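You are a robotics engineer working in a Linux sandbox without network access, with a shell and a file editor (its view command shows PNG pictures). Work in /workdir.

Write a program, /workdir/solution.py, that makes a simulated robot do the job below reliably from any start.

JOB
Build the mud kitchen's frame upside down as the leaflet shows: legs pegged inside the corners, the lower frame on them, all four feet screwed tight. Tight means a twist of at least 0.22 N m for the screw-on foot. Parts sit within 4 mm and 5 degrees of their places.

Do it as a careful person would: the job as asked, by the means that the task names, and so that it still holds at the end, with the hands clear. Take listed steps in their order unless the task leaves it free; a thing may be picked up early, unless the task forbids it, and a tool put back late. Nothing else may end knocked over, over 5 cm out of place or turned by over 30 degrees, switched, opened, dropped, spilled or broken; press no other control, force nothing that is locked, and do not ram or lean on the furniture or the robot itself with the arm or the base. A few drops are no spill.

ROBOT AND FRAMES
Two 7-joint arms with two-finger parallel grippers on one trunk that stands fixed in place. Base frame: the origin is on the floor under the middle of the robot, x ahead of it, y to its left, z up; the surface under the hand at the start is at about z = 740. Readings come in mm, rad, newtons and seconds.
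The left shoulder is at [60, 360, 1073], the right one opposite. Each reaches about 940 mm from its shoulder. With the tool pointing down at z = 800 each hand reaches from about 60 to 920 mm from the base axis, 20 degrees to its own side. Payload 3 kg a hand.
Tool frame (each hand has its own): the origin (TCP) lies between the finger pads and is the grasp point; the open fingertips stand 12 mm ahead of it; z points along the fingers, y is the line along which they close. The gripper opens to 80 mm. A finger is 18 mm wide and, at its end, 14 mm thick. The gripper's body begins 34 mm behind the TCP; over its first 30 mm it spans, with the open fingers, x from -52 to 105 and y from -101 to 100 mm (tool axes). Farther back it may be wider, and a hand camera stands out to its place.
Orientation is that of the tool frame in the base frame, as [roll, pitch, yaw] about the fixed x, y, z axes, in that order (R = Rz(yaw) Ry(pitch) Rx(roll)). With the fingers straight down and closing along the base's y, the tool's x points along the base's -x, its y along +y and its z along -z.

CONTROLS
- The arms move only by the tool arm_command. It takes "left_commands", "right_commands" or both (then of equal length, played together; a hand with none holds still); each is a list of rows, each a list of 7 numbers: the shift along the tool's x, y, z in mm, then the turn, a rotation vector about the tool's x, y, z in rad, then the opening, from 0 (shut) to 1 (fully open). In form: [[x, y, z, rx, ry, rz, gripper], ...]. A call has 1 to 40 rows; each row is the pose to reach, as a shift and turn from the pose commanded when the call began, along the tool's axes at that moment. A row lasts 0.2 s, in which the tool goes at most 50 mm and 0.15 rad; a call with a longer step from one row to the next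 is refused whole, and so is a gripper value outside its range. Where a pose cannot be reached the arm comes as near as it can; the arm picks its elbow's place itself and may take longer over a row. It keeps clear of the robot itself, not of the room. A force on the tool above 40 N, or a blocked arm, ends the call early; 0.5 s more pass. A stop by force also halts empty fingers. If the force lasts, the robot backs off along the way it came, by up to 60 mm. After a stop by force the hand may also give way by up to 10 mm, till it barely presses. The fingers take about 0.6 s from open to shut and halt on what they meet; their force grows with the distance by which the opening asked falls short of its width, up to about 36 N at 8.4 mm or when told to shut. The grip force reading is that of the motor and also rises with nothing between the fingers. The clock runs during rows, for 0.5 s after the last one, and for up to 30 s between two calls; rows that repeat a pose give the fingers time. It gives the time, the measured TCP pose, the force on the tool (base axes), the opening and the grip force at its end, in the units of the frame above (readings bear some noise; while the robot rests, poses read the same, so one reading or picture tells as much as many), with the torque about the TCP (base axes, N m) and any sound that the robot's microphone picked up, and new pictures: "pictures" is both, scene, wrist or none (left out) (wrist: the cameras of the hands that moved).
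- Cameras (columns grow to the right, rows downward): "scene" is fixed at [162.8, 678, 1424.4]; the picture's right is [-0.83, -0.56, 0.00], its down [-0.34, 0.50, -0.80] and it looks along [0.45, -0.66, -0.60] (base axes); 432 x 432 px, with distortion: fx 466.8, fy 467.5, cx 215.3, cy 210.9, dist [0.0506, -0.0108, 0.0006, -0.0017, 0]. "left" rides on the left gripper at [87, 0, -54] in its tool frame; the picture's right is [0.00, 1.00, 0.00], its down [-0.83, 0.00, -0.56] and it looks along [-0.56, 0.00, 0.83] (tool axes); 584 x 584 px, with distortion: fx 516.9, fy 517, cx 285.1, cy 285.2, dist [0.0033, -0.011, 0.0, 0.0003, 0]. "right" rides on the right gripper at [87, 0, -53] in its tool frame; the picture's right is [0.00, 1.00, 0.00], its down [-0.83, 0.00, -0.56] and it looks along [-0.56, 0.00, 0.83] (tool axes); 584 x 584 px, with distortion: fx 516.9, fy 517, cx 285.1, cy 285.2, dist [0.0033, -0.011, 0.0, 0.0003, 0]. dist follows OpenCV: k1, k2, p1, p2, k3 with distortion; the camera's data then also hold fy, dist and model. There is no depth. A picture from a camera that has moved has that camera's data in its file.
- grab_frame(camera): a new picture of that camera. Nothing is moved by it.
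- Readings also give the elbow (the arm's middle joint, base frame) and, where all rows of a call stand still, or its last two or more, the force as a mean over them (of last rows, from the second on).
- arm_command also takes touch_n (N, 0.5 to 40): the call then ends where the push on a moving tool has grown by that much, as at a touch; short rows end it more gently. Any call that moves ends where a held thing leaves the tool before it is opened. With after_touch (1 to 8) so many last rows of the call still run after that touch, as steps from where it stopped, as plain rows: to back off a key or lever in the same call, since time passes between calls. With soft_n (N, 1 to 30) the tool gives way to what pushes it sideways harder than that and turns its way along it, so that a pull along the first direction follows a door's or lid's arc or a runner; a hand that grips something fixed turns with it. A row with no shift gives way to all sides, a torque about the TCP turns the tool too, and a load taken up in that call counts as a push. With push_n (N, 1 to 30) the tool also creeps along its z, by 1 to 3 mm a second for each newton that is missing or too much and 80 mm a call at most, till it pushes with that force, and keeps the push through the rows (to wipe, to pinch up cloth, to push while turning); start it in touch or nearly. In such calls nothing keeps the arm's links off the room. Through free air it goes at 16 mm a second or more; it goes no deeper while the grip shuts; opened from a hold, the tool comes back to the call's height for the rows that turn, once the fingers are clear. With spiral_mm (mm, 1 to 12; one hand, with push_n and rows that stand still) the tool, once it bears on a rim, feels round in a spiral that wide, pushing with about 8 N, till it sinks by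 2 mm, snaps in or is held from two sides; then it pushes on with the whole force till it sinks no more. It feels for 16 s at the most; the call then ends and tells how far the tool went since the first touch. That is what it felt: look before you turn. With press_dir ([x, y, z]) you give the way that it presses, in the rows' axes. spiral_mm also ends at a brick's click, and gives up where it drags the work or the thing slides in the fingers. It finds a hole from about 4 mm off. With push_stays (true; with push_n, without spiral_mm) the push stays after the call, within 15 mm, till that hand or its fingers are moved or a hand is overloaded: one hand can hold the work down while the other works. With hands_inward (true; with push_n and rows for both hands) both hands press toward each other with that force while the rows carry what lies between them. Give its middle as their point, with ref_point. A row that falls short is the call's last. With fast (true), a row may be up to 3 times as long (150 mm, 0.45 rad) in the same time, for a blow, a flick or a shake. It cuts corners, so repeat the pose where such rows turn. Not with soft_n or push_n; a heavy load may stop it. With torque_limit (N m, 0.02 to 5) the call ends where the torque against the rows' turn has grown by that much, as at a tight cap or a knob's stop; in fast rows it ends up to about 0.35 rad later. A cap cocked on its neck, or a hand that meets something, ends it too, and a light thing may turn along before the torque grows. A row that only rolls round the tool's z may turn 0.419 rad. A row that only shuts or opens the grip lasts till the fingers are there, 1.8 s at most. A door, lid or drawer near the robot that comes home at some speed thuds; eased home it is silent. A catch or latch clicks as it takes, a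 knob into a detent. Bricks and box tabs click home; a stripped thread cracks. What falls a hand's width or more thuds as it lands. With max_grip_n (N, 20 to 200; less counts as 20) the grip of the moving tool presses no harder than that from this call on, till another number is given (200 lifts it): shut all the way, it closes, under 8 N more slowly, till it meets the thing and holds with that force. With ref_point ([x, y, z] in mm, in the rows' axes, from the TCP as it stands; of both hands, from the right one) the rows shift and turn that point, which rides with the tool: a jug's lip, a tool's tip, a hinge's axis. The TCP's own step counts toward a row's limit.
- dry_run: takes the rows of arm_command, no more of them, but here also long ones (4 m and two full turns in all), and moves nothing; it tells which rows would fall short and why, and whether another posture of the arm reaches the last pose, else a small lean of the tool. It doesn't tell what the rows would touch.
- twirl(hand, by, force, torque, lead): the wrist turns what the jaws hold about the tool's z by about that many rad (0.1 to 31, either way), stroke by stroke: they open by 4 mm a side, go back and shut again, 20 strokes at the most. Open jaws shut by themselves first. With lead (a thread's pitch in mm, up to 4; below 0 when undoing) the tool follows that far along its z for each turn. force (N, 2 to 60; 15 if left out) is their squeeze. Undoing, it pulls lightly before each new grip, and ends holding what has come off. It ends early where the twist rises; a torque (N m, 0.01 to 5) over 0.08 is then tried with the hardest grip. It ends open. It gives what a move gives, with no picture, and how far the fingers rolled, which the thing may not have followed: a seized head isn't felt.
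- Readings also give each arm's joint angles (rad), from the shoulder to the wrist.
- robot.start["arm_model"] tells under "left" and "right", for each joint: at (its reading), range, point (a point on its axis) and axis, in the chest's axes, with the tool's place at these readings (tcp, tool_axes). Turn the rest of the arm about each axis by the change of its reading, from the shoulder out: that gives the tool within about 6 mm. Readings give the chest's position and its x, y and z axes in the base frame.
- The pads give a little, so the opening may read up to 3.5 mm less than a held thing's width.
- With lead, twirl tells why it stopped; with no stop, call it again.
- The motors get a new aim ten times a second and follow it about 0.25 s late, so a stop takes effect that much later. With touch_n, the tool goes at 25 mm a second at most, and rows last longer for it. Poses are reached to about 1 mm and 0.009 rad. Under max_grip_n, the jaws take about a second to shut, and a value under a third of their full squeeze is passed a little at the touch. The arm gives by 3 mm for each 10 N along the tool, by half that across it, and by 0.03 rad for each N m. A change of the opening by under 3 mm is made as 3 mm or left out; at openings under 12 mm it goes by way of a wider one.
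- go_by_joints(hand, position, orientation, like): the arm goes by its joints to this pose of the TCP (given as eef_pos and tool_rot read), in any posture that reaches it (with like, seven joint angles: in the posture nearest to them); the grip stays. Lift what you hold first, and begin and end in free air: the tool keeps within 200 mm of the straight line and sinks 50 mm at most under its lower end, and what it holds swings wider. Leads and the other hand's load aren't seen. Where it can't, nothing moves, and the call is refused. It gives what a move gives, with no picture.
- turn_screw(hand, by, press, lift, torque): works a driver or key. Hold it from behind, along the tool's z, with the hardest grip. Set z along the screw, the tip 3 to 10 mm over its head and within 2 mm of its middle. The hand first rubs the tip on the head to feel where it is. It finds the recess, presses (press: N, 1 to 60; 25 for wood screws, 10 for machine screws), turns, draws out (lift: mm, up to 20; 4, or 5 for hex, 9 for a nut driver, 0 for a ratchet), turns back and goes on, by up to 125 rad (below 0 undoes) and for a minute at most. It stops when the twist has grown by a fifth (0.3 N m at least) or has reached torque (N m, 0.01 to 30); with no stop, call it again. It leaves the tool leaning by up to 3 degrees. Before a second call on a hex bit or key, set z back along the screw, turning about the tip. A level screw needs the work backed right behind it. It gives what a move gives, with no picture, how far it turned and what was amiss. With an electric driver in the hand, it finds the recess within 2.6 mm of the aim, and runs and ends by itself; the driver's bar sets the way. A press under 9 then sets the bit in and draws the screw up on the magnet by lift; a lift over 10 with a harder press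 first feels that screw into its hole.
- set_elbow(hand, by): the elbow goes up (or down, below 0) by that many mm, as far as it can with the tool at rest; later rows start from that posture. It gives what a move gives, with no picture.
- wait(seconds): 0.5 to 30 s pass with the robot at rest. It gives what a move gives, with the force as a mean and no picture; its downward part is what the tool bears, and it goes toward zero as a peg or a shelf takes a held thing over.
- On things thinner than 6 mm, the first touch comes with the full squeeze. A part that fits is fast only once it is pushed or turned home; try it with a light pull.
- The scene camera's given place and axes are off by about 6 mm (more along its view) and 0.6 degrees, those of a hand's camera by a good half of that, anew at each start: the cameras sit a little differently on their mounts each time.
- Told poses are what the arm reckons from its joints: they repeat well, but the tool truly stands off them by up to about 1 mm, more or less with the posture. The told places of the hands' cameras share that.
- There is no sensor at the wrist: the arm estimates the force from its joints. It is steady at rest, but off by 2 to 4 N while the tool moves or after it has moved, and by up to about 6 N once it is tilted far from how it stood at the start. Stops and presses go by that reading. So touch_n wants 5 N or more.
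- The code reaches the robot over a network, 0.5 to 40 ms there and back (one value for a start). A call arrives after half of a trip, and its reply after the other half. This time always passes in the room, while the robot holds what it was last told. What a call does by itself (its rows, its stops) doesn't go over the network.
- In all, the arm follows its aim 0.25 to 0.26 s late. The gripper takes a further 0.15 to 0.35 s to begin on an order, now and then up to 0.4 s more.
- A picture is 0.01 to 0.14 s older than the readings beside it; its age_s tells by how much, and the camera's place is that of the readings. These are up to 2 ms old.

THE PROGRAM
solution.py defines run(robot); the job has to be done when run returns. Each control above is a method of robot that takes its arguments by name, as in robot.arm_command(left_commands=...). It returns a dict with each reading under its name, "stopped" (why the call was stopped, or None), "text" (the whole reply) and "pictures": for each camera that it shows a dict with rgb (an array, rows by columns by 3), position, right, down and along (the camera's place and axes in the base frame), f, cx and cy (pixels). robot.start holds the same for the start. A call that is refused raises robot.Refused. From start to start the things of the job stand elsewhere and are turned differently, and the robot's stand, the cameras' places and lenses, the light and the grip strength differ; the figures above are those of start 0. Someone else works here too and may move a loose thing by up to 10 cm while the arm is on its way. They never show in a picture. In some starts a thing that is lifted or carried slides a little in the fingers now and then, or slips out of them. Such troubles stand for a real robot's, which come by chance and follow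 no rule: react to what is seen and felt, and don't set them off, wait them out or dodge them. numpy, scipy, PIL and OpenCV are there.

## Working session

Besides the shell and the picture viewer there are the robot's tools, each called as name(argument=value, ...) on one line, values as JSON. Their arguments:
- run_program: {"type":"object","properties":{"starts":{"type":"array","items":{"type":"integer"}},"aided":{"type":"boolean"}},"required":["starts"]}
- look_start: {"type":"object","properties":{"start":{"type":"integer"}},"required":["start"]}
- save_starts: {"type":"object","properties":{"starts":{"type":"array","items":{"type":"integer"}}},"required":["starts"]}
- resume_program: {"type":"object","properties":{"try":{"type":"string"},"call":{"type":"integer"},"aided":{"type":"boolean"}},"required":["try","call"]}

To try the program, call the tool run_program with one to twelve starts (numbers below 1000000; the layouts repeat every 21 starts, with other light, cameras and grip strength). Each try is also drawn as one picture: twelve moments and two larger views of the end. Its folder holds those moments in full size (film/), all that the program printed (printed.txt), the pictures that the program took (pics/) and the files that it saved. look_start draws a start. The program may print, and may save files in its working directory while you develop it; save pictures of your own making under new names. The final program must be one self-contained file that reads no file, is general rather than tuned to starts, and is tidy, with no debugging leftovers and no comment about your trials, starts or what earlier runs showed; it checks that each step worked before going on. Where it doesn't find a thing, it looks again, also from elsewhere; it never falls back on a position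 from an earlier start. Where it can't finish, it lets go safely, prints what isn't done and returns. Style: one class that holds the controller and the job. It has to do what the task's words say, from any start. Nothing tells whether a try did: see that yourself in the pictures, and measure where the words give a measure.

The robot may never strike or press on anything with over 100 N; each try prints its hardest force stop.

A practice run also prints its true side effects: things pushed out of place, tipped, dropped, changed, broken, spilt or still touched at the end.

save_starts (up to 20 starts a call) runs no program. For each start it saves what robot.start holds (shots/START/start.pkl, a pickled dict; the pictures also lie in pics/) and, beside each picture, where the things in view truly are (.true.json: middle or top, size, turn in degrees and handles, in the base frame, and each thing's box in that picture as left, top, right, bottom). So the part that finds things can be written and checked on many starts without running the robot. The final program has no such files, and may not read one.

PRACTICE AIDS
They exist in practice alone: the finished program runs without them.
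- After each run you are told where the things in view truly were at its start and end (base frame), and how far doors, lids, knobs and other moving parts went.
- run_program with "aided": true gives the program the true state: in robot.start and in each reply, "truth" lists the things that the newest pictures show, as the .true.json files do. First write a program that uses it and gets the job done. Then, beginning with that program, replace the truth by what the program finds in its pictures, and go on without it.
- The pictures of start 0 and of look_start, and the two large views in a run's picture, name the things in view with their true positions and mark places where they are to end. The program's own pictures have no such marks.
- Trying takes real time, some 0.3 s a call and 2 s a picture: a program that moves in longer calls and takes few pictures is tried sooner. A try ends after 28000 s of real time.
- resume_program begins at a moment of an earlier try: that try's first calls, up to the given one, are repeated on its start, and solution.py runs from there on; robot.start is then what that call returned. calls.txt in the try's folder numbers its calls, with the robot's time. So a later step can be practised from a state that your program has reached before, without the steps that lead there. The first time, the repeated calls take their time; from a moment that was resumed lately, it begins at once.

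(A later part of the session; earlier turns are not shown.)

```bash
cd /workdir; wc -l src/*.py; cat src/00_head.py src/10_motion.py
```

```text
   315 src/00_head.py
   229 src/10_motion.py
   186 src/20_vision.py
   335 src/30_find.py
   291 src/40_plan.py
   222 src/50_handle.py
   286 src/60_job.py
    32 src/70_run.py
  1896 total
"""Builds the mud kitchen's frame upside down: legs, pegs, long rails, short rails, feet.

Lengths are in mm and angles in rad. A pose is a place p and a rotation matrix R in the base frame.
Parts are found in the hand cameras' pictures by colour, and measured by fitting their edges.
"""
import contextlib
import functools
import itertools
from types import SimpleNamespace

import cv2
import numpy as np
from scipy import ndimage
from scipy.optimize import linear_sum_assignment
from scipy.spatial.transform import Rotation

HANDS = ('left', 'right')
SENSE = {'left': -1, 'right': 1}
X, Y, Z = np.eye(3)
DOWN = np.diag([-1.0, 1.0, -1.0])
DEG = np.pi / 180
NOTHING = np.zeros((0, 5, 3))

TABLE = 740.0
FRAME_TOP, FRAME_FLOOR = 66.0, 10.0
SOCKET_X, SOCKET_Y = 148.5, 88.5
LEG_WOOD, LEG_TIP, LEG_HOLE = 170.0, 199.0, 30.0
PEG_HEAD, PEG_SHAFT = 27.3, 56.0
FOOT_HEIGHT, THREAD_PITCH = 20.3, 1.25
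RAIL_LEVEL, RAIL_GRIP = 189.0, 61.0
FRAME_LIFT = 32.0
RAIL_HALF = {'long rail': SOCKET_X + 15, 'short rail': SOCKET_Y + 15}

UPPER_ARM, FOREARM, FOREARM_BEND, WRIST_OFFSET, HAND_LENGTH = 326.6, 392.8, 0.2116, 88.0, 207.0
SPANS = 250.0, UPPER_ARM + FOREARM - 8


class Record(SimpleNamespace):
    """Named values. Two records are equal only if they are the same one."""

    __eq__, __ne__, __hash__ = object.__eq__, object.__ne__, object.__hash__


def turn(vector):
    return Rotation.from_rotvec(vector).as_matrix()


def turn_of(R):
    return Rotation.from_matrix(R).as_rotvec()


def unit(v):
    return v / np.maximum(np.linalg.norm(v, axis=-1, keepdims=True), 1e-9)


def wrap(angle, period=2 * np.pi):
    return (angle + period / 2) % period - period / 2


def heading(v):
    return np.arctan2(v[1], v[0])


def points_on(lines):
    """Points spread along each of the lines, which are given by their ends."""
    return lines[:, :1] + (lines[:, 1:] - lines[:, :1]) * np.linspace(0.1, 0.9, 8)[:, None]


def pose_in(outer, p, R):
    """Poses given in the frame of something, in the base frame."""
    return outer.p + p @ outer.R.T, outer.R @ R


def aim(yaw, tilt=0.0):
    """The tool pointing down, turned by yaw, with its tip swung by tilt away from its camera."""
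    return turn(Z * yaw) @ turn(-Y * tilt) @ DOWN


def prism(outline, low, high, axis=2, smooth=False):
    """A convex solid: a counter-clockwise outline drawn out along an axis."""
    outline = np.asarray(outline, float)
    count = len(outline)
    corners = np.vstack([np.c_[outline, np.full(count, end)] for end in (low, high)])
    along = np.roll(outline, -1, 0) - outline
    normals = np.vstack([unit(np.c_[along[:, 1], -along[:, 0], np.zeros(count)]), -Z, Z])
    corners, normals = np.roll(corners, axis + 1, 1), np.roll(normals, axis + 1, 1)
    return Record(corners=corners, normals=normals, offsets=(corners @ normals.T).max(0), smooth=smooth)


def box(xs, ys, zs):
    (x0, x1), (y0, y1) = sorted(xs), sorted(ys)
    return prism([(x0, y0), (x1, y0), (x1, y1), (x0, y1)], *sorted(zs))


def rod(radius, low, high, axis=2, sides=16):
    angles = (np.arange(sides) + 0.5) * 2 * np.pi / sides
    outline = np.c_[np.cos(angles), np.sin(angles)] * radius / (np.cos(np.pi / sides) if sides < 16 else 0.99)
    return prism(outline, low, high, axis, smooth=sides >= 16)


def depth_in(solids, points):
    """How deep each point lies in the solids; below zero outside them."""
    return np.max([(s.offsets - points @ s.normals.T).min(-1) for s in solids], 0)


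def blocks_of(solids):
    """The solids' bounding blocks. A block is 5 rows: its three axes, its middle and its half sizes."""
    bounds = [(s.corners.min(0), s.corners.max(0)) for s in solids]
    return np.array([np.vstack([np.eye(3), (low + high) / 2, (high - low) / 2]) for low, high in bounds])


def blocks_at(blocks, p, R):
    """The blocks carried to one pose or to many."""
    moved = blocks[:, :4] @ np.swapaxes(R, -1, -2)[..., None, :, :]
    moved[..., 3, :] += p[..., None, :]
    return np.concatenate([moved, np.broadcast_to(blocks[:, 4:], moved[..., :1, :].shape)], -2)


def gaps(moving, fixed, far=60.0):
    """For each set of moving blocks, how near it comes to the fixed ones; below zero if they overlap."""
    if len(moving) > 150:
        return np.concatenate([gaps(moving[i:i + 150], fixed, far) for i in range(0, len(moving), 150)])
    offset = fixed[:, 3] - moving[:, :, None, 3]
    spans = [(np.abs(b[..., :3, :]) * b[..., 4, :, None]).sum(-2) for b in (moving, fixed)]
    i, j, k = np.nonzero((np.abs(offset) - spans[0][:, :, None] - spans[1]).max(-1) < far)
    a, b = moving[i, j], fixed[k]
    crossed = np.cross(a[:, :3, None], b[:, None, :3]).reshape(-1, 9, 3)
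    axes = np.concatenate([a[:, :3], b[:, :3], unit(crossed)], 1)
    extent = sum((np.abs(axes @ c[:, :3].transpose(0, 2, 1)) * c[:, None, 4]).sum(2) for c in (a, b))
    apart = np.abs((axes * offset[i, j, k][:, None]).sum(2)) - extent
    apart[np.linalg.norm(axes, axis=2) < 0.5] = -np.inf
    result = np.full(len(moving), far)
    np.minimum.at(result, i, apart.max(1))
    return result


def shape(solids, holes=(), step=5.0):
    """The solids with sample points on their outer edges and on the rims of their holes."""
    samples = []
    for solid in solids:
        count = len(solid.corners) // 2
        for i in range(count):
            j = (i + 1) % count
            edges = [(i, j, i, count), (count + i, count + j, i, count + 1)]
            if not solid.smooth:
                edges.append((j, count + j, i, j))
            for a, b, first, second in edges:
                a, b = solid.corners[a], solid.corners[b]
                pieces = max(2, round(np.linalg.norm(b - a) / step))
                for t in (np.arange(pieces) + 0.5) / pieces:
                    samples.append([a + t * (b - a), unit(b - a), solid.normals[first], solid.normals[second]])
    samples = np.array(samples)
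    points, _, first, second = samples.transpose(1, 0, 2)
    covered = [depth_in(solids, points + 0.4 * first * a + 0.4 * second * b) > 0 for a, b in ((1, -1), (-1, 1))]
    samples = list(samples[~np.any(covered, 0)])
    for centre, normal, radius in holes:
        across = np.roll(normal, 1)
        for angle in np.arange(12) * np.pi / 6:
            spoke = turn(normal * angle) @ across
            samples.append([centre + radius * spoke, np.cross(normal, spoke), normal, normal])
    corners = np.vstack([s.corners for s in solids])
    return Record(solids=solids, holes=holes, samples=np.array(samples), blocks=blocks_of(solids),
                  corners=corners, bounds=box(*zip(corners.min(0), corners.max(0))))


def part_shapes():
    signs = list(itertools.product((1, -1), repeat=2))
    walls = (FRAME_FLOOR, FRAME_TOP)
    frame = [box((-180, 180), (-120, 120), (0, FRAME_FLOOR)), box((-8, 8), (-104, 104), walls)]
    for s in (1, -1):
        frame += [box((-180, 180), (104 * s, 120 * s), walls), box((164 * s, 180 * s), (-104, 104), walls)]
    for s, t in signs:
        frame += [box((119 * s, 164 * s), (59 * t, 73 * t), walls), box((119 * s, 133 * s), (73 * t, 104 * t), walls)]
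    peg_holes = [(np.array([180 * s, SOCKET_Y * t, FRAME_FLOOR + LEG_HOLE]), X * s, 4.8) for s, t in signs]
    shapes = {
        'frame': shape(frame, peg_holes, step=8.0),
        'leg': shape([box((-15, 15), (-15, 15), (0, LEG_WOOD)), rod(4, LEG_WOOD, LEG_TIP)],
                     [(np.array([15 * s, 0, LEG_HOLE]), X * s, 4.8) for s in (1, -1)], step=4.0),
        'peg': shape([rod(10.62, -PEG_HEAD, 0, axis=0, sides=8), rod(4, 0, PEG_SHAFT - 4, axis=0),
                      rod(2, PEG_SHAFT - 0.5, PEG_SHAFT, axis=0)], step=2.5),
        'foot': shape([rod(16.9, 0, 17, sides=24), rod(15, 17, FOOT_HEIGHT, sides=24)]),
    }
    for kind, tongue in (('long rail', (-9, 0)), ('short rail', (0, 9))):
        half = RAIL_HALF[kind]
        solids = [box((31 - half, half - 31), (-15, 15), (-9, 9))]
        solids += [box((s * (half - 31), s * half), (-15, 15), tongue) for s in (1, -1)]
        holes = [(np.array([s * (half - 15), 0, z]), Z * t, 4.8) for s in (1, -1) for z, t in zip(tongue, (-1, 1))]
        shapes[kind] = shape(solids, holes, step=4.0)
    shapes['leaflet'] = shape([prism([(1, -95), (261, 55), (260, 57), (0, -93)], -210, 210, axis=1),
                               box((-93, 95), (-210, 210), (0, 1))], step=12.0)
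    board = blocks_of([box((-5, 30), (-215, 215), (5, 310))])
    shapes['leaflet'].blocks = blocks_at(board, -95 * X, turn(Y * 30 * DEG))
    return shapes


@functools.lru_cache(256)
def hand_solids(opening):
    """The two fingers and then the rest of the hand, in the tool frame."""
    half = opening / 2
    solids = [box((-9.5, 9.5), (s * half, s * (half + 15)), (-10, 12)) for s in (1, -1)]
    solids += [box((-11, 11), (s * half, s * (half + 27)), (-34, -10)) for s in (1, -1)]
    return solids + [box((-24, 24), (-101, 101), (-100, -34)), box((-53, -24), (-21, 21), (-85, -41)),
                     box((24, 100), (-17, 17), (-100, -47)), box((100, 113), (-17, 17), (-85, -53)),
                     box((-48, 48), (-92, 92), (-140, -100)), box((-50, 50), (-50, 50), (-300, -140))]


def grasp_group(points, yaws, tilts, rest=np.eye(3)):
    """Grasps from above, at these points, of a part that lies turned by rest: place, turn and tilt of each."""
    return [(point @ rest, rest.T @ aim(yaw * DEG, tilt * DEG), tilt)
            for point, yaw, tilt in itertools.product(np.array(points, float), yaws, tilts)]


def grasp_set(kind, widths, opening, fitting, fetching):
    """Tool poses in the part's frame: first those with which it can be fitted, then those that only fetch it.

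    Widths are the part's along its own axes. Grasps in which the hand would meet the part are left out.
    """
    points, turns, tilts = map(np.array, zip(*fitting, *fetching))
    fits = np.arange(len(points)) < len(fitting)
    kept = fits | (gaps(blocks_at(hand_blocks(opening)[4:], points, turns), SHAPES[kind].blocks) > 3)
    aside = np.abs(points[:, 0] if 'rail' in kind else points[:, 2] - points[0, 2])
    cost = 0.06 * aside + 12 * DEG * np.abs(tilts - tilts[0]) * fits
    return Record(widths=widths, opening=opening, p=points[kept], R=turns[kept], fits=fits[kept], cost=cost[kept])


def part_grasps():
    quarters, halves, all_round, slight = range(0, 360, 90), (0, 180), range(0, 360, 15), range(-45, 46, 15)
    grasps = {
        'frame': grasp_set('frame', (16, 16, 16), 50, grasp_group([(0, 0, 52)], (90, 270), [0]),
                           grasp_group([(0, 0, 54)], (90, 270), (-15, 15))),
        'leg': grasp_set('leg', (29.7, 29.7, 29.7), 50,
                         grasp_group([(0, 0, 168)], quarters, [0]) + grasp_group([(0, 0, 165)], quarters, (-30, -15, 15, 30)),
                         grasp_group([(0, 0, z) for z in (160, 135, 100, 60)], quarters, range(-150, 151, 15))),
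        'peg': grasp_set('peg', (21, 21, 21), 42, grasp_group([(-15, 0, 4.5)], [0], (20, 14)),
                         grasp_group([(-14, 0, 2)], halves, slight)),
        'foot': grasp_set('foot', (32.5, 32.5, 20), 50, grasp_group([(0, 0, 15.5)], all_round, [0]),
                          grasp_group([(0, 0, 10)], all_round, range(-45, 46, 15))
                          + grasp_group([(0, 0, -5)], all_round, [0], FLIPPED)
                          + [grasp for yaw in all_round for grasp in
                             grasp_group([(0, -10, 10)], halves, [0], ON_SIDE @ turn(Z * yaw * DEG))]),
    }
    for kind, half in RAIL_HALF.items():
        inner, points = half - 15 - RAIL_GRIP, [(x, 0, 4) for x in np.linspace(42 - half, half - 42, 7)]
        grasps[kind] = grasp_set(kind, (29.6, 29.6, 17.7), 42,
                                 grasp_group([(-inner, 0, 6)], [0], [0]) + grasp_group([(inner, 0, 6)], [180], [0]),
                                 [grasp for rest in (UPRIGHT, FLIPPED, ON_SIDE, ON_SIDE.T)
                                  for grasp in grasp_group(points, halves, slight, rest)])
    return grasps


def frame_seats():
    """Where each part belongs, in the frame's axes, and by which turns it looks the same there."""
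    seats = []
    for s in (1, -1):
        seats += [('long rail', (0, SOCKET_Y * s, RAIL_LEVEL), 0, 2), ('short rail', (SOCKET_X * s, 0, RAIL_LEVEL), 90, 2)]
        for y in (SOCKET_Y, -SOCKET_Y):
            seats += [('leg', (SOCKET_X * s, y, FRAME_FLOOR), 0, 2), ('foot', (SOCKET_X * s, y, RAIL_LEVEL + 9), 0, 4),
                      ('peg', (180 * s, y, FRAME_FLOOR + LEG_HOLE), 90 + 90 * s, 1)]
    return [Record(kind=kind, p=np.array(p, float), R=turn(Z * yaw * DEG), part=None, done=False, tries=0,
                   alike=turn(Z * np.arange(count)[:, None] * 2 * np.pi / count)) for kind, p, yaw, count in seats]


class Setback(Exception):
    """A step didn't work; the text tells how."""


@functools.lru_cache(256)
def hand_blocks(opening):
    return blocks_of(hand_solids(opening))


UPRIGHT, FLIPPED, ON_SIDE, ON_FACE = turn(np.array([(0, 0, 0), (180, 0, 0), (90, 0, 0), (0, 90, 0)]) * DEG)
SHAPES = part_shapes()
GRASPS = part_grasps()
BUILT = np.concatenate([blocks_of([SHAPES['frame'].bounds])]
                       + [blocks_at(SHAPES[seat.kind].blocks, seat.p, seat.R) for seat in frame_seats()])
UNKNOWN, GREEN, WOOD, RED, BLACK, PALE = range(6)
LOOKS = {'frame': [(box((-180, 180), (-120, 120), (0, FRAME_TOP)), WOOD)],
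         'long rail': [(box((-163, 163), (-15, 15), (-9, 9)), WOOD)],
         'leg': [(SHAPES['leg'].solids[0], WOOD)],
         'short rail': [(box((-103, 103), (-15, 15), (-9, 9)), WOOD)],
         'peg': [(SHAPES['peg'].solids[0], RED), (rod(5, 0, PEG_SHAFT, axis=0), WOOD)],
         'foot': [(rod(17, 0, FOOT_HEIGHT), BLACK)],
         'leaflet': [(box((-95, 95), (-210, 210), (0, 20)), None)]}
CELL, TOUCHING = 3.0, 9.0
WORKSPACE = (300, 1260), (-860, 860)
ORDER = ('leg', 'peg', 'long rail', 'short rail', 'foot')
COUNT = {'frame': 1, 'long rail': 2, 'leg': 4, 'short rail': 2, 'peg': 4, 'foot': 4}
RESTS = {'frame': [UPRIGHT], 'long rail': [UPRIGHT, FLIPPED, ON_SIDE], 'leg': [UPRIGHT, ON_SIDE],
         'short rail': [UPRIGHT, FLIPPED, ON_SIDE], 'peg': [UPRIGHT, turn(Y * 8 * DEG)], 'foot': [UPRIGHT, ON_SIDE]}
LYING = {'leg': [ON_FACE], 'long rail': RESTS['long rail'], 'short rail': RESTS['short rail']}
ON_TABLE, ANYHOW = [5, 5, 0.1, 0.001, 0.001, 0.1], [6, 6, 6, 0.15, 0.15, 0.15]
WRIST_BLOCKS = blocks_of([box((-50, 90), (-54, 54), (-54, 54))])
FOREARM_BLOCKS = blocks_of([box((-130, 50), (30, 134), (-52, 52)), box((-270, -130), (-30, 115), (-56, 56)),
                            box((-440, -220), (-85, 85), (-60, 130))])

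SURVEY = [(550, -50, 30), (350, 50, 30), (650, 50, 60), (550, 350, 60), (550, 450, -90), (650, 450, -60),
          (650, 650, -30), (400, 600, -30)]
MEETING_PLACE = np.array([560, 0, 1120.0])
MEETING_TURNS = np.array([aim(toward * DEG, tilt * DEG) @ turn(Z * roll * DEG) for toward in range(0, 360, 30)
                          for tilt in (30, 45, 60, 75, 90) for roll in range(0, 360, 30)])
UNSEEN = blocks_of([box((380, 1200), (-800, 800), (TABLE, TABLE + 225))])
CAMERA_PLACE, CAMERA_AXIS = np.array([86.6, 0, -53.5]), np.array([-0.562, 0, 0.827])
IN_HAND = {'frame': [1, 2, 0.5, 0.005, 0.01, 0.01], 'leg': [2, 2, 1, 0.02, 0.02, 0.02],
           'peg': [0.01, 2, 0.01, 0.0001, 0.0001, 0.0001], 'foot': [2, 2, 0.05, 0.0005, 0.0005, 0.0001],
           'long rail': [1, 2, 0.3, 0.005, 0.02, 0.03], 'short rail': [1, 2, 0.3, 0.005, 0.02, 0.03]}
SLID = [4, 2, 4, 0.02, 0.1, 0.02]
PROBES = 2.2 * np.array([(0, 0, 0), (1, 0, 0), (-1, 0, 0), (0, 1, 0), (0, -1, 0), (1, 1, 0), (-1, -1, 0), (1, -1, 0),
                         (-1, 1, 0), (0, 2, 0), (0, -2, 0)])
PEG_PROBES = (0, 0), (2.5, 0), (-2.5, 0), (1.5, 2.5), (1.5, -2.5), (5, 0)
LEAST_QUALITY = {'leg': 0.5, 'peg': 0.3, 'long rail': 0.3, 'short rail': 0.3, 'foot': 0.5}
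STROKE, FOOT_TWIST = 5.3, 0.3
MOST_STEPS, MOST_SETBACKS, MOST_TRIES = 120, 14, 3


class Builder:
    """The controller and the job."""

    def __init__(self, robot):
        self.robot = robot
        self.now = robot.start
        self.arms = robot.start['arm_model']
        self.shoulder = {hand: np.add(self.arms[hand]['point'][0], robot.start['chest position']) for hand in HANDS}
        self.opening = {hand: self.width(hand) for hand in HANDS}
        self.mount = {hand: np.zeros(6) for hand in HANDS}
        self.bias = {hand: np.zeros(3) for hand in HANDS}
        self.held = {hand: None for hand in HANDS}
        self.table_tint = {}
        self.parts = []
        self.table_top = self.table_area = None
        self.frame = None
        self.seats = frame_seats()
        self.work_pose = None
        self.failures = []
        self.unseen = UNSEEN
        self.attempt = None

    # ---------------------------------------------------------------- readings and plain moves

    def tool(self, hand):
        return (self.now[hand + '_eef_pos'] + self.bias[hand],
                Rotation.from_euler('xyz', self.now[hand + '_tool_rot']).as_matrix())

    def width(self, hand):
        return float(self.now[hand + '_grip_width'])

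    def force(self, hand):
        return np.array(self.now[hand + '_contact_force'])

    def take(self, reply):
        """Keeps a reply's readings, and lets what the hands hold ride along."""
        self.now = reply
        for hand, part in self.held.items():
            if part is not None:
                p, R = self.tool(hand)
                part.p, part.R = p + R @ part.in_hand[0], R @ part.in_hand[1]
        return reply['stopped']

    def rows(self, hand, places, turns):
        p, R = self.tool(hand)
        opening = np.full(len(places), np.clip(self.opening[hand] / 80, 0, 1))
        return np.c_[(places - p) @ R, turn_of(R.T @ turns), opening].tolist()

    def follow(self, hand, places, turns, **options):
        """Runs through the poses, one a row. Returns why the arm stopped early, if it did."""
        while len(places):
            swing = np.linalg.norm(turn_of(self.tool(hand)[1].T @ turns[:40]), axis=1)
            count = int(np.argmax(np.r_[swing, np.inf] > 2.9))
            rows = self.rows(hand, places[:count], turns[:count])
            stopped = self.take(self.robot.arm_command(**{hand + '_commands': rows}, **options))
            if stopped:
                return stopped
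            places, turns = places[count:], turns[count:]
        return None

    @staticmethod
    def line(start, end, step=42.0, spin=0.0):
        """Poses from start to end, at most step apart; spin is the part of the turn that is about the vertical."""
        (p0, R0), (p1, R1) = start, end
        rest = turn_of(R0.T @ turn(-Z * spin) @ R1)
        count = int(max(np.linalg.norm(p1 - p0) / step, (np.linalg.norm(rest) + abs(spin)) / 0.135)) + 1
        t = np.arange(1, count + 1)[:, None] / count
        return p0 + t * (p1 - p0), turn(t * spin * Z) @ R0 @ turn(t * rest)

    def move(self, hand, p, R=None, step=42.0, **options):
        here = self.tool(hand)
        return self.follow(hand, *self.line(here, (p, here[1] if R is None else R), step), **options)

    def shift(self, hand, by, step=42.0, **options):
        return self.move(hand, self.tool(hand)[0] + by, step=step, **options)

    def set_jaws(self, hand, opening, **options):
        self.opening[hand] = opening
        return self.shift(hand, np.zeros(3), **options)

    def roll(self, hand, angle, lead=0.0):
        """Turns the tool about its own axis, and advances it by lead for each full turn."""
        count = int(abs(angle) / 0.41) + 1
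        rows = [[0, 0, lead * part / (2 * np.pi), 0, 0, part, self.opening[hand] / 80]
                for part in (angle * (i + 1) / count for i in range(count))]
        return self.take(self.robot.arm_command(**{hand + '_commands': rows}))

    def wind_back(self, hand):
        """Rolls the wrist to where it has most of its turn before it."""
        self.roll(hand, self.twist_range(hand)[0] + 0.15 - SENSE[hand] * self.now[hand + '_joint angles'][6])

    # ---------------------------------------------------------------- reach and room

    def posture(self, hand, p, R):
        """The elbow-up posture at one pose or many. Its slack, in mm, is below zero where the arm can't do it."""
        shoulder = self.shoulder[hand]
        z = R[..., 2]
        flange = p - HAND_LENGTH * z
        forearm = (flange - shoulder) * (1, 1, 0)
        for _ in range(8):
            out = unit(forearm - z * (forearm * z).sum(-1, keepdims=True))
            wrist = flange - WRIST_OFFSET * out
            span = np.linalg.norm(wrist - shoulder, axis=-1, keepdims=True)
            ahead = (wrist - shoulder) / span
            above = unit(Z - ahead * ahead[..., 2:])
            length = span.clip(200, UPPER_ARM + FOREARM)
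            lift = np.arccos(np.clip((UPPER_ARM ** 2 + length ** 2 - FOREARM ** 2) / (2 * UPPER_ARM * length), -1, 1))
            elbow = shoulder + UPPER_ARM * (ahead * np.cos(lift) + above * np.sin(lift))
            dip = np.arcsin(UPPER_ARM * np.sin(lift) / FOREARM) - FOREARM_BEND
            forearm = ahead * np.cos(dip) - above * np.sin(dip)
        bend = np.arccos(np.clip((forearm * z).sum(-1), -1, 1))
        low, high = self.twist_range(hand)
        twist = np.arctan2((out * R[..., 1]).sum(-1), -(out * R[..., 0]).sum(-1))
        twist = wrap(twist - (low + high) / 2) + (low + high) / 2
        span = span[..., 0]
        slack = np.min([SPANS[1] - span, span - SPANS[0], 300 * (bend - 0.25),
                        300 * (twist - low - 0.12), 300 * (high - 0.12 - twist),
                        300 * ((unit(out * (1, 1, 0)) * ahead).sum(-1) - 0.2)], 0)
        return Record(slack=slack, span=span, twist=twist, forearm=forearm, wrist=wrist, out=out,
                      azimuth=np.arctan2(out[..., 1], out[..., 0]))

    def within_reach(self, hand, p, R):
        """The place, shifted level toward or away from the shoulder as far as the arm's length asks."""
        span = self.posture(hand, p, R).span
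        return p + unit((self.shoulder[hand] - p) * (1, 1, 0)) * 1.1 * (span - np.clip(span, SPANS[0] + 5, SPANS[1] - 10))

    def arm_blocks(self, hand, places, turns, opening):
        """The blocks that hand, wrist and forearm fill at these poses."""
        posture = self.posture(hand, places, turns)
        inward = np.cross(posture.out, turns[..., 2]) * SENSE[hand]
        blocks = [blocks_at(hand_blocks(round(opening)), places, turns)]
        for shape_blocks, along in ((WRIST_BLOCKS, posture.out), (FOREARM_BLOCKS, posture.forearm)):
            blocks.append(blocks_at(shape_blocks, posture.wrist, np.stack([along, inward, np.cross(along, inward)], -1)))
        return np.concatenate(blocks, 1)

    def obstacles(self, without=(), parts=None):
        blocks = [blocks_at(SHAPES[part.kind].blocks, part.p, part.R)
                  for part in (self.parts if parts is None else parts) if part not in without]
        return np.concatenate(blocks + [NOTHING])

    def room(self, hand, places, turns):
        """How clear the arm and its load stay of all else at each of these poses."""
        other = self.other(hand)
        fixed = self.obstacles(without=[self.held[hand]])
        p, R = self.tool(other)
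        fixed = np.concatenate([fixed, self.unseen, self.arm_blocks(other, p[None], R[None], self.width(other))[0]])
        moving = self.arm_blocks(hand, places, turns, max(self.width(hand), self.opening[hand]))
        part = self.held[hand]
        if part is not None:
            load = blocks_at(SHAPES[part.kind].blocks, places + turns @ part.in_hand[0], turns @ part.in_hand[1])
            moving = np.concatenate([moving, load], 1)
        return np.minimum(gaps(moving, fixed), self.headroom(moving))

    @staticmethod
    def headroom(blocks):
        """How far each set of blocks stays above the table."""
        return (blocks[..., 3, 2] - (np.abs(blocks[..., :3, 2]) * blocks[..., 4, :]).sum(-1)).min(-1) - TABLE

    @staticmethod
    def other(hand):
        return HANDS[1 - HANDS.index(hand)]

    def twist_range(self, hand):
        return np.sort(np.multiply(self.arms[hand]['range'][6], SENSE[hand]))

    def upright(self, hand, p, twist):
        """The tool pointing down, as near to the place as the arm reaches, with the wrist rolled so."""
        p = self.within_reach(hand, p, DOWN)
        return p, turn(Z * (self.posture(hand, p, DOWN).twist - twist)) @ DOWN

    def detours(self, hand, start, goal):
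        """Lists of poses that lead from start to goal, the low and direct ones first."""
        yield [start, goal]
        ends, low = (start, goal), max(start[0][2], goal[0][2])
        twists = np.clip([self.posture(hand, *end).twist for end in ends], *(self.twist_range(hand) + (0.5, -0.5)))
        for by_hub, height in itertools.product((False, True), np.arange(low, max(low + 1, 1220), 30)):
            hub = [self.upright(hand, np.array([500, -250 * SENSE[hand], height]), twist) for twist in twists] * by_hub
            first, last = ((self.within_reach(hand, np.r_[p[:2], height], R), R) for p, R in ends)
            yield [start, first, *hub, last, goal]
            if max(R[2, 2] for _, R in ends) > -0.99:
                rise, fall = ((np.r_[p[:2], min(height, p[2] + 30)], R) for p, R in ends)
                first, last = (self.upright(hand, np.r_[p[:2], height], twist) for (p, _), twist in zip(ends, twists))
                yield [start, rise, first, *hub, last, fall, goal]

    def route(self, hand, goal):
        """The poses of a clear way from here to the goal, or None. Only near its ends may it be tight."""
        def poses(stops, step):
            pieces = [self.line(a, b, step, self.spin(hand, a, b)) for a, b in zip(stops, stops[1:])]
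            return [np.concatenate(x) for x in zip(*pieces)]

        start, narrow = self.tool(hand), None
        ends = np.array([start[0], goal[0]]), np.array([start[1], goal[1]])
        near_ends = np.minimum(self.room(hand, *ends) - 1, 6)
        slack = min(0, self.posture(hand, *ends).slack.min()) - 4
        for stops in self.detours(hand, start, goal):
            places, turns = poses(stops, 12.0)
            if self.posture(hand, places, turns).slack.min() > slack:
                needed = np.min([room + 0.25 * np.linalg.norm((places - p)[:, :2], axis=1)
                                 + 25 * np.linalg.norm(turn_of(R.T @ turns), axis=1)
                                 for room, p, R in zip(near_ends, *ends)], 0)
                room = self.room(hand, places, turns)
                if np.all(room > np.minimum(needed, 22)):
                    return poses(stops, 42.0)
                if narrow is None and np.all(room > np.minimum(needed, 9)):
                    narrow = poses(stops, 25.0)
        return narrow

    def spin(self, hand, start, end):
        """The turn about the vertical from start to end, the way round that the wrist allows."""
        a, b = self.posture(hand, *start), self.posture(hand, *end)
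        expected = b.azimuth - a.azimuth - (b.twist - a.twist)
        *_, sine, cosine = Rotation.from_matrix(end[1] @ start[1].T).as_quat()
        return expected + wrap(2 * np.arctan2(sine, cosine) - expected)

    def travel(self, hand, p, R):
        """Goes through free air to the pose. Tells whether it got there."""
        way = self.route(hand, (p, R))
        if way is None or self.follow(hand, *way):
            return False
        here, facing = self.tool(hand)
        return np.linalg.norm(here - p) < 10 and np.linalg.norm(turn_of(facing.T @ R)) < 0.06

    def look(self, hand):
        """Takes a picture, and brings the hand's readings into line with the camera's told place."""
        view = self.make_view(hand, self.robot.grab_frame(camera=hand)['pictures'][hand])
        p, R = self.tool(hand)
        self.bias[hand] += 0.25 * (view.told_p - p - R @ CAMERA_PLACE)
        return view
```

```bash
cd /workdir; cat src/40_plan.py
```

```text
    # ---------------------------------------------------------------- choosing grasps and places

    def loose(self, kind=None):
        seated = [seat.part for seat in self.seats]
        return [part for part in self.parts if part.kind not in ('frame', 'leaflet') and part not in seated
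                and kind in (None, part.kind)]

    def astray(self, part):
        """Whether the part lies otherwise than right way up on the bare table."""
        return part.R[2, 2] < (0.98 if part.kind == 'peg' else 0.999) or self.height(part) > 3

    def open_seats(self, kind):
        return [seat for seat in self.seats if seat.kind == kind and seat.part is None]

    def ease(self, hand, places, turns, opening, fixed, backs=(0, 45, 100)):
        """How comfortably the arm holds each pose and backs away from it: up to 30, below zero if it can't."""
        ease = np.full(len(places), 30.0)
        for back in backs[:2]:
            ease = np.minimum(ease, self.posture(hand, places - back * turns[:, :, 2], turns).slack)
        for back in backs:
            left = np.flatnonzero(ease > 0)
            if len(left):
                blocks = self.arm_blocks(hand, places[left] - back * turns[left, :, 2], turns[left], opening)
                room = np.minimum(gaps(blocks, fixed, 20), self.headroom(blocks[:, 4:]) - 5)
                ease[left] = np.minimum(ease[left], 2 * room - 3)
        return ease

    def off_table(self, places, turns):
        """How far the tool must rise from each pose for its fingers to clear the table."""
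        return (2.5 - self.headroom(blocks_at(hand_blocks(40)[:2], places, turns))).clip(0)

    def grasps(self, part, fixed, fitting, hands=HANDS):
        """The ways to take the part among the fixed blocks, best first. Each holds the tool's pose in the part's frame."""
        table, ways = GRASPS[part.kind], []
        index = np.flatnonzero(table.fits & (not self.astray(part)) if fitting else (part.R @ table.R)[:, 2, 2] < -0.6)
        if not len(index):
            return ways
        places, turns = pose_in(part, table.p[index], table.R[index])
        rise = self.off_table(places, turns)
        places[:, 2] += rise
        for hand in hands:
            ease = np.where(rise < 9, self.ease(hand, places, turns, table.opening, fixed), -1)
            twist = self.posture(hand, places, turns).twist
            merit = ease - table.cost[index] - np.abs(twist) - 12 * np.arccos(-turns[:, 2, 2].clip(-1, 1)) * (not fitting)
            ways += [Record(hand=hand, p=(places[i] - part.p) @ part.R, R=table.R[index[i]], ease=ease[i], index=index[i],
                            twist=twist[i], merit=merit[i] - 12 * self.failures.count((part, hand, index[i])), first=None)
                     for i in np.flatnonzero(ease > 0)]
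        return sorted(ways, key=lambda way: -way.merit)

    def seat_ease(self, hand, seat, frame, grasps):
        """How comfortably the hand brings a part to its seat in a frame that stands so, for each of the grasps."""
        table = GRASPS[seat.kind]
        alike = (seat.R @ seat.alike)[:, None]
        places, turns = pose_in(frame, seat.p + (alike @ table.p[grasps, :, None])[..., 0], alike @ table.R[grasps])
        places, turns = places.reshape(-1, 3), turns.reshape(-1, 3, 3)
        fixed = self.obstacles(parts=self.of_kind('leaflet'))
        ease = self.ease(hand, places, turns, table.opening, fixed, (0, 70))
        if seat.kind == 'peg':
            places = places - (PEG_SHAFT + 16) * frame.R @ seat.R[:, 0]
            ease = np.minimum(ease, self.ease(hand, places, turns, table.opening, fixed, (0, 70)) + 10)
        return ease.reshape(len(alike), -1).max(0)

    def frame_way(self, goal):
        """Frame poses along its way to the goal, lifted over the flat parts."""
        lift = FRAME_LIFT * Z
        places, turns = self.line((self.frame.p + lift, self.frame.R), (goal.p + lift, goal.R), 20.0)
        return np.vstack([self.frame.p + lift, places]), np.concatenate([self.frame.R[None], turns])

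    def frame_sweep(self, goal):
        """The blocks that the frame fills on its way to the goal and there."""
        outer = blocks_of([SHAPES['frame'].bounds])
        there = blocks_at(outer, goal.p, goal.R)
        return there if goal is self.frame else np.concatenate([there, blocks_at(outer, *self.frame_way(goal))[:, 0]])

    def in_the_way(self, goal):
        """The loose parts that keep the frame from going to the goal."""
        if goal is self.frame:
            return []
        sweep = self.frame_sweep(goal)
        return [part for part in self.loose() if gaps(self.obstacles(parts=[part])[None], sweep[:1])[0] < 12
                or part.kind == 'leg' and gaps(self.obstacles(parts=[part])[None], sweep)[0] < 18]

    def later_obstacles(self, part, frame):
        """What will stand about when the part's turn comes, with the frame standing so."""
        kinds = ORDER[ORDER.index(part.kind) + 1:] + ('leaflet',)
        others = [other for other in self.loose() + self.of_kind('leaflet') if other.kind in kinds]
        blocks = BUILT[:1] if part.kind == 'leg' else BUILT
        return np.concatenate([self.obstacles([part], others), blocks_at(blocks, frame.p, frame.R)])

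    def pairings(self, kind, frame, later=False):
        """Shares out the loose parts of a kind among its open seats, as things stand now or will stand later.

        Each pair names the hands that reach the seat, and the best way to take the part for it, if there is one.
        """
        parts, seats = self.loose(kind), self.open_seats(kind)
        fitting = np.flatnonzero(GRASPS[kind].fits)
        serves = {(seat, hand): self.seat_ease(hand, seat, frame, fitting) for seat in seats for hand in HANDS}
        costs, pairs = np.zeros((len(parts), len(seats))), {}
        for i, part in enumerate(parts):
            ways = self.grasps(part, self.later_obstacles(part, frame) if later else self.obstacles([part]), True)
            for j, seat in enumerate(seats):
                merits = {way: way.merit + serves[seat, way.hand][way.index] for way in ways
                          if min(way.ease, serves[seat, way.hand][way.index]) > 4 * later}
                way = max(merits, key=merits.get, default=None)
                distance = np.linalg.norm(pose_in(frame, seat.p, seat.R)[0] - part.p)
                costs[i, j] = (distance / 100) ** 2 - merits.get(way, -200)
                pairs[i, j] = Record(part=part, seat=seat, way=way,
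                                     hands=[hand for hand in HANDS if serves[seat, hand][0] > 8])
        return [pairs[at] for at in zip(*linear_sum_assignment(costs))]

    def outlook(self):
        """The pairings of all loose parts, each as it will be when its turn comes."""
        return [pair for kind in ORDER for pair in self.pairings(kind, self.work_pose, later=True)]

    def work_poses(self):
        """The frame poses in which a hand reaches every seat, those with least to be moved first."""
        frame = self.frame
        yaw = heading(frame.R[:, 0])
        goals = [frame] + [Record(kind='frame', p=np.array([x, y, TABLE]), R=turn(Z * (yaw + wrap(to - yaw, np.pi))))
                           for x in range(520, 721, 20) for y in range(-160, 161, 20) for to in np.arange(70, 111, 10) * DEG]
        rigid = self.obstacles(self.loose())
        stuck, costs = {part for part in self.loose() if not self.grasps(part, rigid, False)}, {}
        for goal in goals:
            footprint = pose_in(goal, SHAPES['frame'].bounds.corners, goal.R)[0]
            inside = depth_in([self.table_top], footprint).min()
            if (goal is frame or inside > -35) and stuck.isdisjoint(blocking := self.in_the_way(goal)):
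                costs[goal] = ((goal is not frame) * (1 + np.linalg.norm(goal.p[:2] - (600, 0)) / 100 + (inside < 10))
                               + len(blocking) + 0.4 * len(self.of_kind('leg', blocking)))
        for goal in sorted(costs, key=costs.get):
            if (all(any(self.seat_ease(hand, seat, goal, [0])[0] > 15 for hand in HANDS) for seat in self.seats)
                    and (goal is frame or self.frame_grasp(goal, self.loose()))):
                yield goal

    def choose_work_pose(self):
        """Settles where to build, by thinking some clearly different poses through."""
        costs = {}
        for goal in self.work_poses():
            if all(other is self.frame or np.abs(goal.p - other.p).max() > 25 or goal.R[0] @ other.R[0] < 0.98
                   for other in costs):
                costs[goal] = self.rehearse(goal)
                if len(costs) >= 4 and min(costs.values()) < 20 or len(costs) >= 25:
                    break
        if not costs:
            raise Setback('there is no room to build')
        self.work_pose = min(costs, key=costs.get)

    def rehearse(self, goal):
        """How many moves it takes to get ready for building at the goal; 20 and more if that can't be done."""
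        poses = {part: (part.p, part.R) for part in self.parts}
        self.work_pose, moves = goal, 0
        while moves < 15 and (plan := self.next_clearing()):
            plan.part.p, plan.part.R = plan.spot.p, plan.spot.R
            moves += 2 if plan.part is self.frame else 1
            if plan.part is self.frame:
                self.work_pose = self.frame
        moves += sum(5 if self.grasps(pair.part, self.later_obstacles(pair.part, goal), False) else 20
                     for pair in self.outlook() if not pair.way)
        moves += 100 * (self.work_pose is not self.frame)
        for part, pose in poses.items():
            part.p, part.R = pose
        return moves

    def next_clearing(self):
        """What to move next so that the frame stands at its work pose and all parts can be taken; None if nothing."""
        blocking, pairs = self.in_the_way(self.work_pose), self.outlook()
        awkward = sorted((pair for pair in pairs if pair.part in blocking or not pair.way),
                         key=lambda pair: (not self.astray(pair.part), pair.part not in blocking))
        hindrances = (self.hindering_legs(pair.part) for pair in awkward)
        plans = itertools.chain(
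            (self.parking(pair.part, pair.hands) for pair in awkward),
            (self.parking(pair.part, pair.hands, room) for legs, room in hindrances for pair in pairs if pair.part in legs),
            (self.parking(part, hands=None) for part in blocking))
        plan = next(filter(None, plans), None)
        if plan or blocking or self.work_pose is self.frame:
            return plan
        way = self.frame_grasp(self.work_pose)
        return way and Record(part=self.frame, way=way, spot=self.work_pose)

    def frame_grasp(self, goal, without=()):
        """A way to hold the frame's crossbar with which it can be carried to the goal, or None."""
        fixed = self.obstacles([self.frame, *without])
        places, turns = self.frame_way(goal)
        if gaps(blocks_at(BUILT[:1], places, turns), fixed).min() > 5:
            for way in self.grasps(self.frame, fixed, False):
                if self.ease(way.hand, places + turns @ way.p, turns @ way.R, 50, fixed, (-FRAME_LIFT, 0)).min() > 0:
                    return way
        return None

    def free_places(self, part, reserved):
        """Poses, right way up, clear of all else, of the frame's way and of the reserved blocks; nearest first."""
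        model = SHAPES[part.kind]
        spots = self.grid((360, 840), (-720, 720), TABLE - model.corners[:, 2].min(), 30).reshape(-1, 3)
        turns = turn(Z * np.arange(-180, 180, 30)[:, None] * DEG) @ turn(Z * heading(part.R[:, 0]))
        places, turns = np.repeat(spots, len(turns), 0), np.tile(turns, (len(spots), 1, 1))
        kept = depth_in([self.table_top], places[:, None] + model.bounds.corners @ turns.transpose(0, 2, 1)).min(1) > 20
        places, turns = places[kept], turns[kept]
        blocks = blocks_at(blocks_of([model.bounds]), places, turns)
        sweep = self.frame_sweep(self.work_pose)
        fixed = np.concatenate([self.obstacles([part, self.frame]), sweep if part.kind == 'leg' else sweep[:1],
                                self.frame_sweep(self.frame), reserved])
        room = gaps(blocks, fixed, 50)
        cost = np.linalg.norm(places - part.p, axis=1) + 40 * np.linalg.norm(turn_of(turns @ part.R.T), axis=1) - 4 * room
        for pair in self.outlook() if part.kind == 'leg' else ():
            if pair.part.kind != 'leg' and not pair.way:
                cost += 6 * (220 - np.linalg.norm(places - pair.part.p, axis=1)).clip(0)
        order = np.argsort(cost)
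        order = order[room[order] > 16]
        return places[order], turns[order]

    def parking(self, part, hands, reserved=NOTHING):
        """A way to hold the part and a place to put it, from which one of the hands can fit it later; or None."""
        ways = self.grasps(part, self.obstacles([part]), False)
        plan = self.setting_down(part, [way for way in ways if way.R[2, 2] < -0.6], hands, reserved)
        if plan or not self.astray(part):
            return plan
        return self.setting_down(part, self.handovers(part, ways), hands, reserved)

    def handovers(self, part, ways):
        """Ways for the other hand to take the part by its top from a hand that holds it up in one of these ways."""
        table, found = GRASPS[part.kind], []
        tops = np.flatnonzero(table.R[:, 2, 2] < -0.9)

        def swept(p, R, opening):
            return np.concatenate([blocks_at(hand_blocks(opening), p - back * R[..., 2], R) for back in (0, 30, 60)], -3)

        for first in ways:
            if sum(way.first.hand == first.hand for way in found) < 3:
                opening = round(self.grip_width(part, part.R @ first.R)) + 8
                apart = gaps(swept(table.p[tops], table.R[tops], table.opening), swept(first.p, first.R, opening), 15)
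                if apart.max() > 4:
                    choices = tops[np.argsort(table.cost[tops] - apart)[:np.sum(apart > max(4, apart.max() - 4))]]
                    found += itertools.islice(self.meetings(part, first, choices[:24]), 1)
        return found

    def meetings(self, part, first, choices):
        """Poses in the air at which the other hand can take the part, with one of the chosen grasps; best first."""
        table, giver, taker = GRASPS[part.kind], first.hand, self.other(first.hand)
        slack = self.posture(giver, MEETING_PLACE, MEETING_TURNS).slack
        giving, slack = MEETING_TURNS[slack > 30], slack[slack > 30]
        turns = giving @ first.R.T
        places = MEETING_PLACE - turns @ first.p
        taking = turns[:, None] @ table.R[choices]
        grips = places[:, None] + table.p[choices] @ turns.transpose(0, 2, 1)
        posture = self.posture(taker, grips, taking)
        merit = (np.minimum(posture.slack, slack[:, None]).clip(max=120) - 2 * table.cost[choices]
                 - 100 * np.maximum(taking[..., 2, 2], giving[:, None, 2, 2]) - 1000 * (posture.slack < 30))
        fixed = self.obstacles([part])
        for i, j in np.c_[np.unravel_index(np.argsort(-merit, None)[:20], merit.shape)]:
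            moving = [self.arm_blocks(giver, MEETING_PLACE[None], giving[i, None], table.opening),
                      self.arm_blocks(taker, grips[i, j, None], taking[i, j, None], table.opening),
                      blocks_at(SHAPES[part.kind].blocks, places[i, None], turns[i, None])]
            if (posture.slack[i, j] > 30 and gaps(np.concatenate(moving, 1), fixed)[0] > 30
                    and gaps(moving[0][:, -5:], moving[1][0, -5:])[0] > 30):
                yield Record(hand=taker, p=table.p[choices[j]], R=table.R[choices[j]], twist=posture.twist[i, j],
                             merit=first.merit + merit[i, j] / 10, first=first, air=Record(p=places[i], R=turns[i]))

    def setting_down(self, part, ways, hands, reserved):
        """The best of the ways together with a spot on which it sets the part down right way up; or None."""
        if not ways:
            return None
        fixed, opening = self.obstacles([part]), GRASPS[part.kind].opening
        places, turns = self.free_places(part, reserved)
        later, suits, plans = self.later_obstacles(part, self.work_pose), {}, {}
        for hand in HANDS:
            for way in [way for way in ways if way.hand == hand][:20]:
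                tool_places, tool_turns = places + turns @ way.p, turns @ way.R
                posture = self.posture(hand, tool_places, tool_turns)
                near = np.flatnonzero((posture.slack > 20) & (np.abs(posture.twist - way.twist) < 2.5))
                near = near[self.off_table(tool_places[near], tool_turns[near]) < 2][:600] if len(near) else near
                for i in near[self.ease(hand, tool_places[near], tool_turns[near], opening, fixed) > 15][:150]:
                    spot = Record(kind=part.kind, p=places[i], R=turns[i])
                    if i not in suits:
                        suits[i] = hands is None or any(way.ease > 15 for way in self.grasps(spot, later, True, hands))
                    if suits[i]:
                        plans[hand] = np.linalg.norm(spot.p - part.p) - 10 * way.merit, Record(part=part, way=way, spot=spot)
                        break
                if hand in plans:
                    break
        return min(plans.values(), key=lambda plan: plan[0])[1] if plans else None

    def hindering_legs(self, part):
        """The fewest loose legs that must go before the part can be taken, and the blocks that the arm needs then."""
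        legs = [leg for leg in self.loose('leg') if leg is not part]
        choices = []
        for way in self.grasps(part, self.obstacles([part] + legs), False)[:60]:
            p, R = pose_in(part, way.p, way.R)
            blocks = self.arm_blocks(way.hand, p - np.outer((0, 45, 100), R[:, 2]), np.array([R] * 3), 50)
            choices.append(([leg for leg in legs if gaps(blocks, self.obstacles(parts=[leg])).min() < 4],
                            np.concatenate(blocks)))
        return min(choices, key=lambda choice: len(choice[0]), default=([], NOTHING))
```

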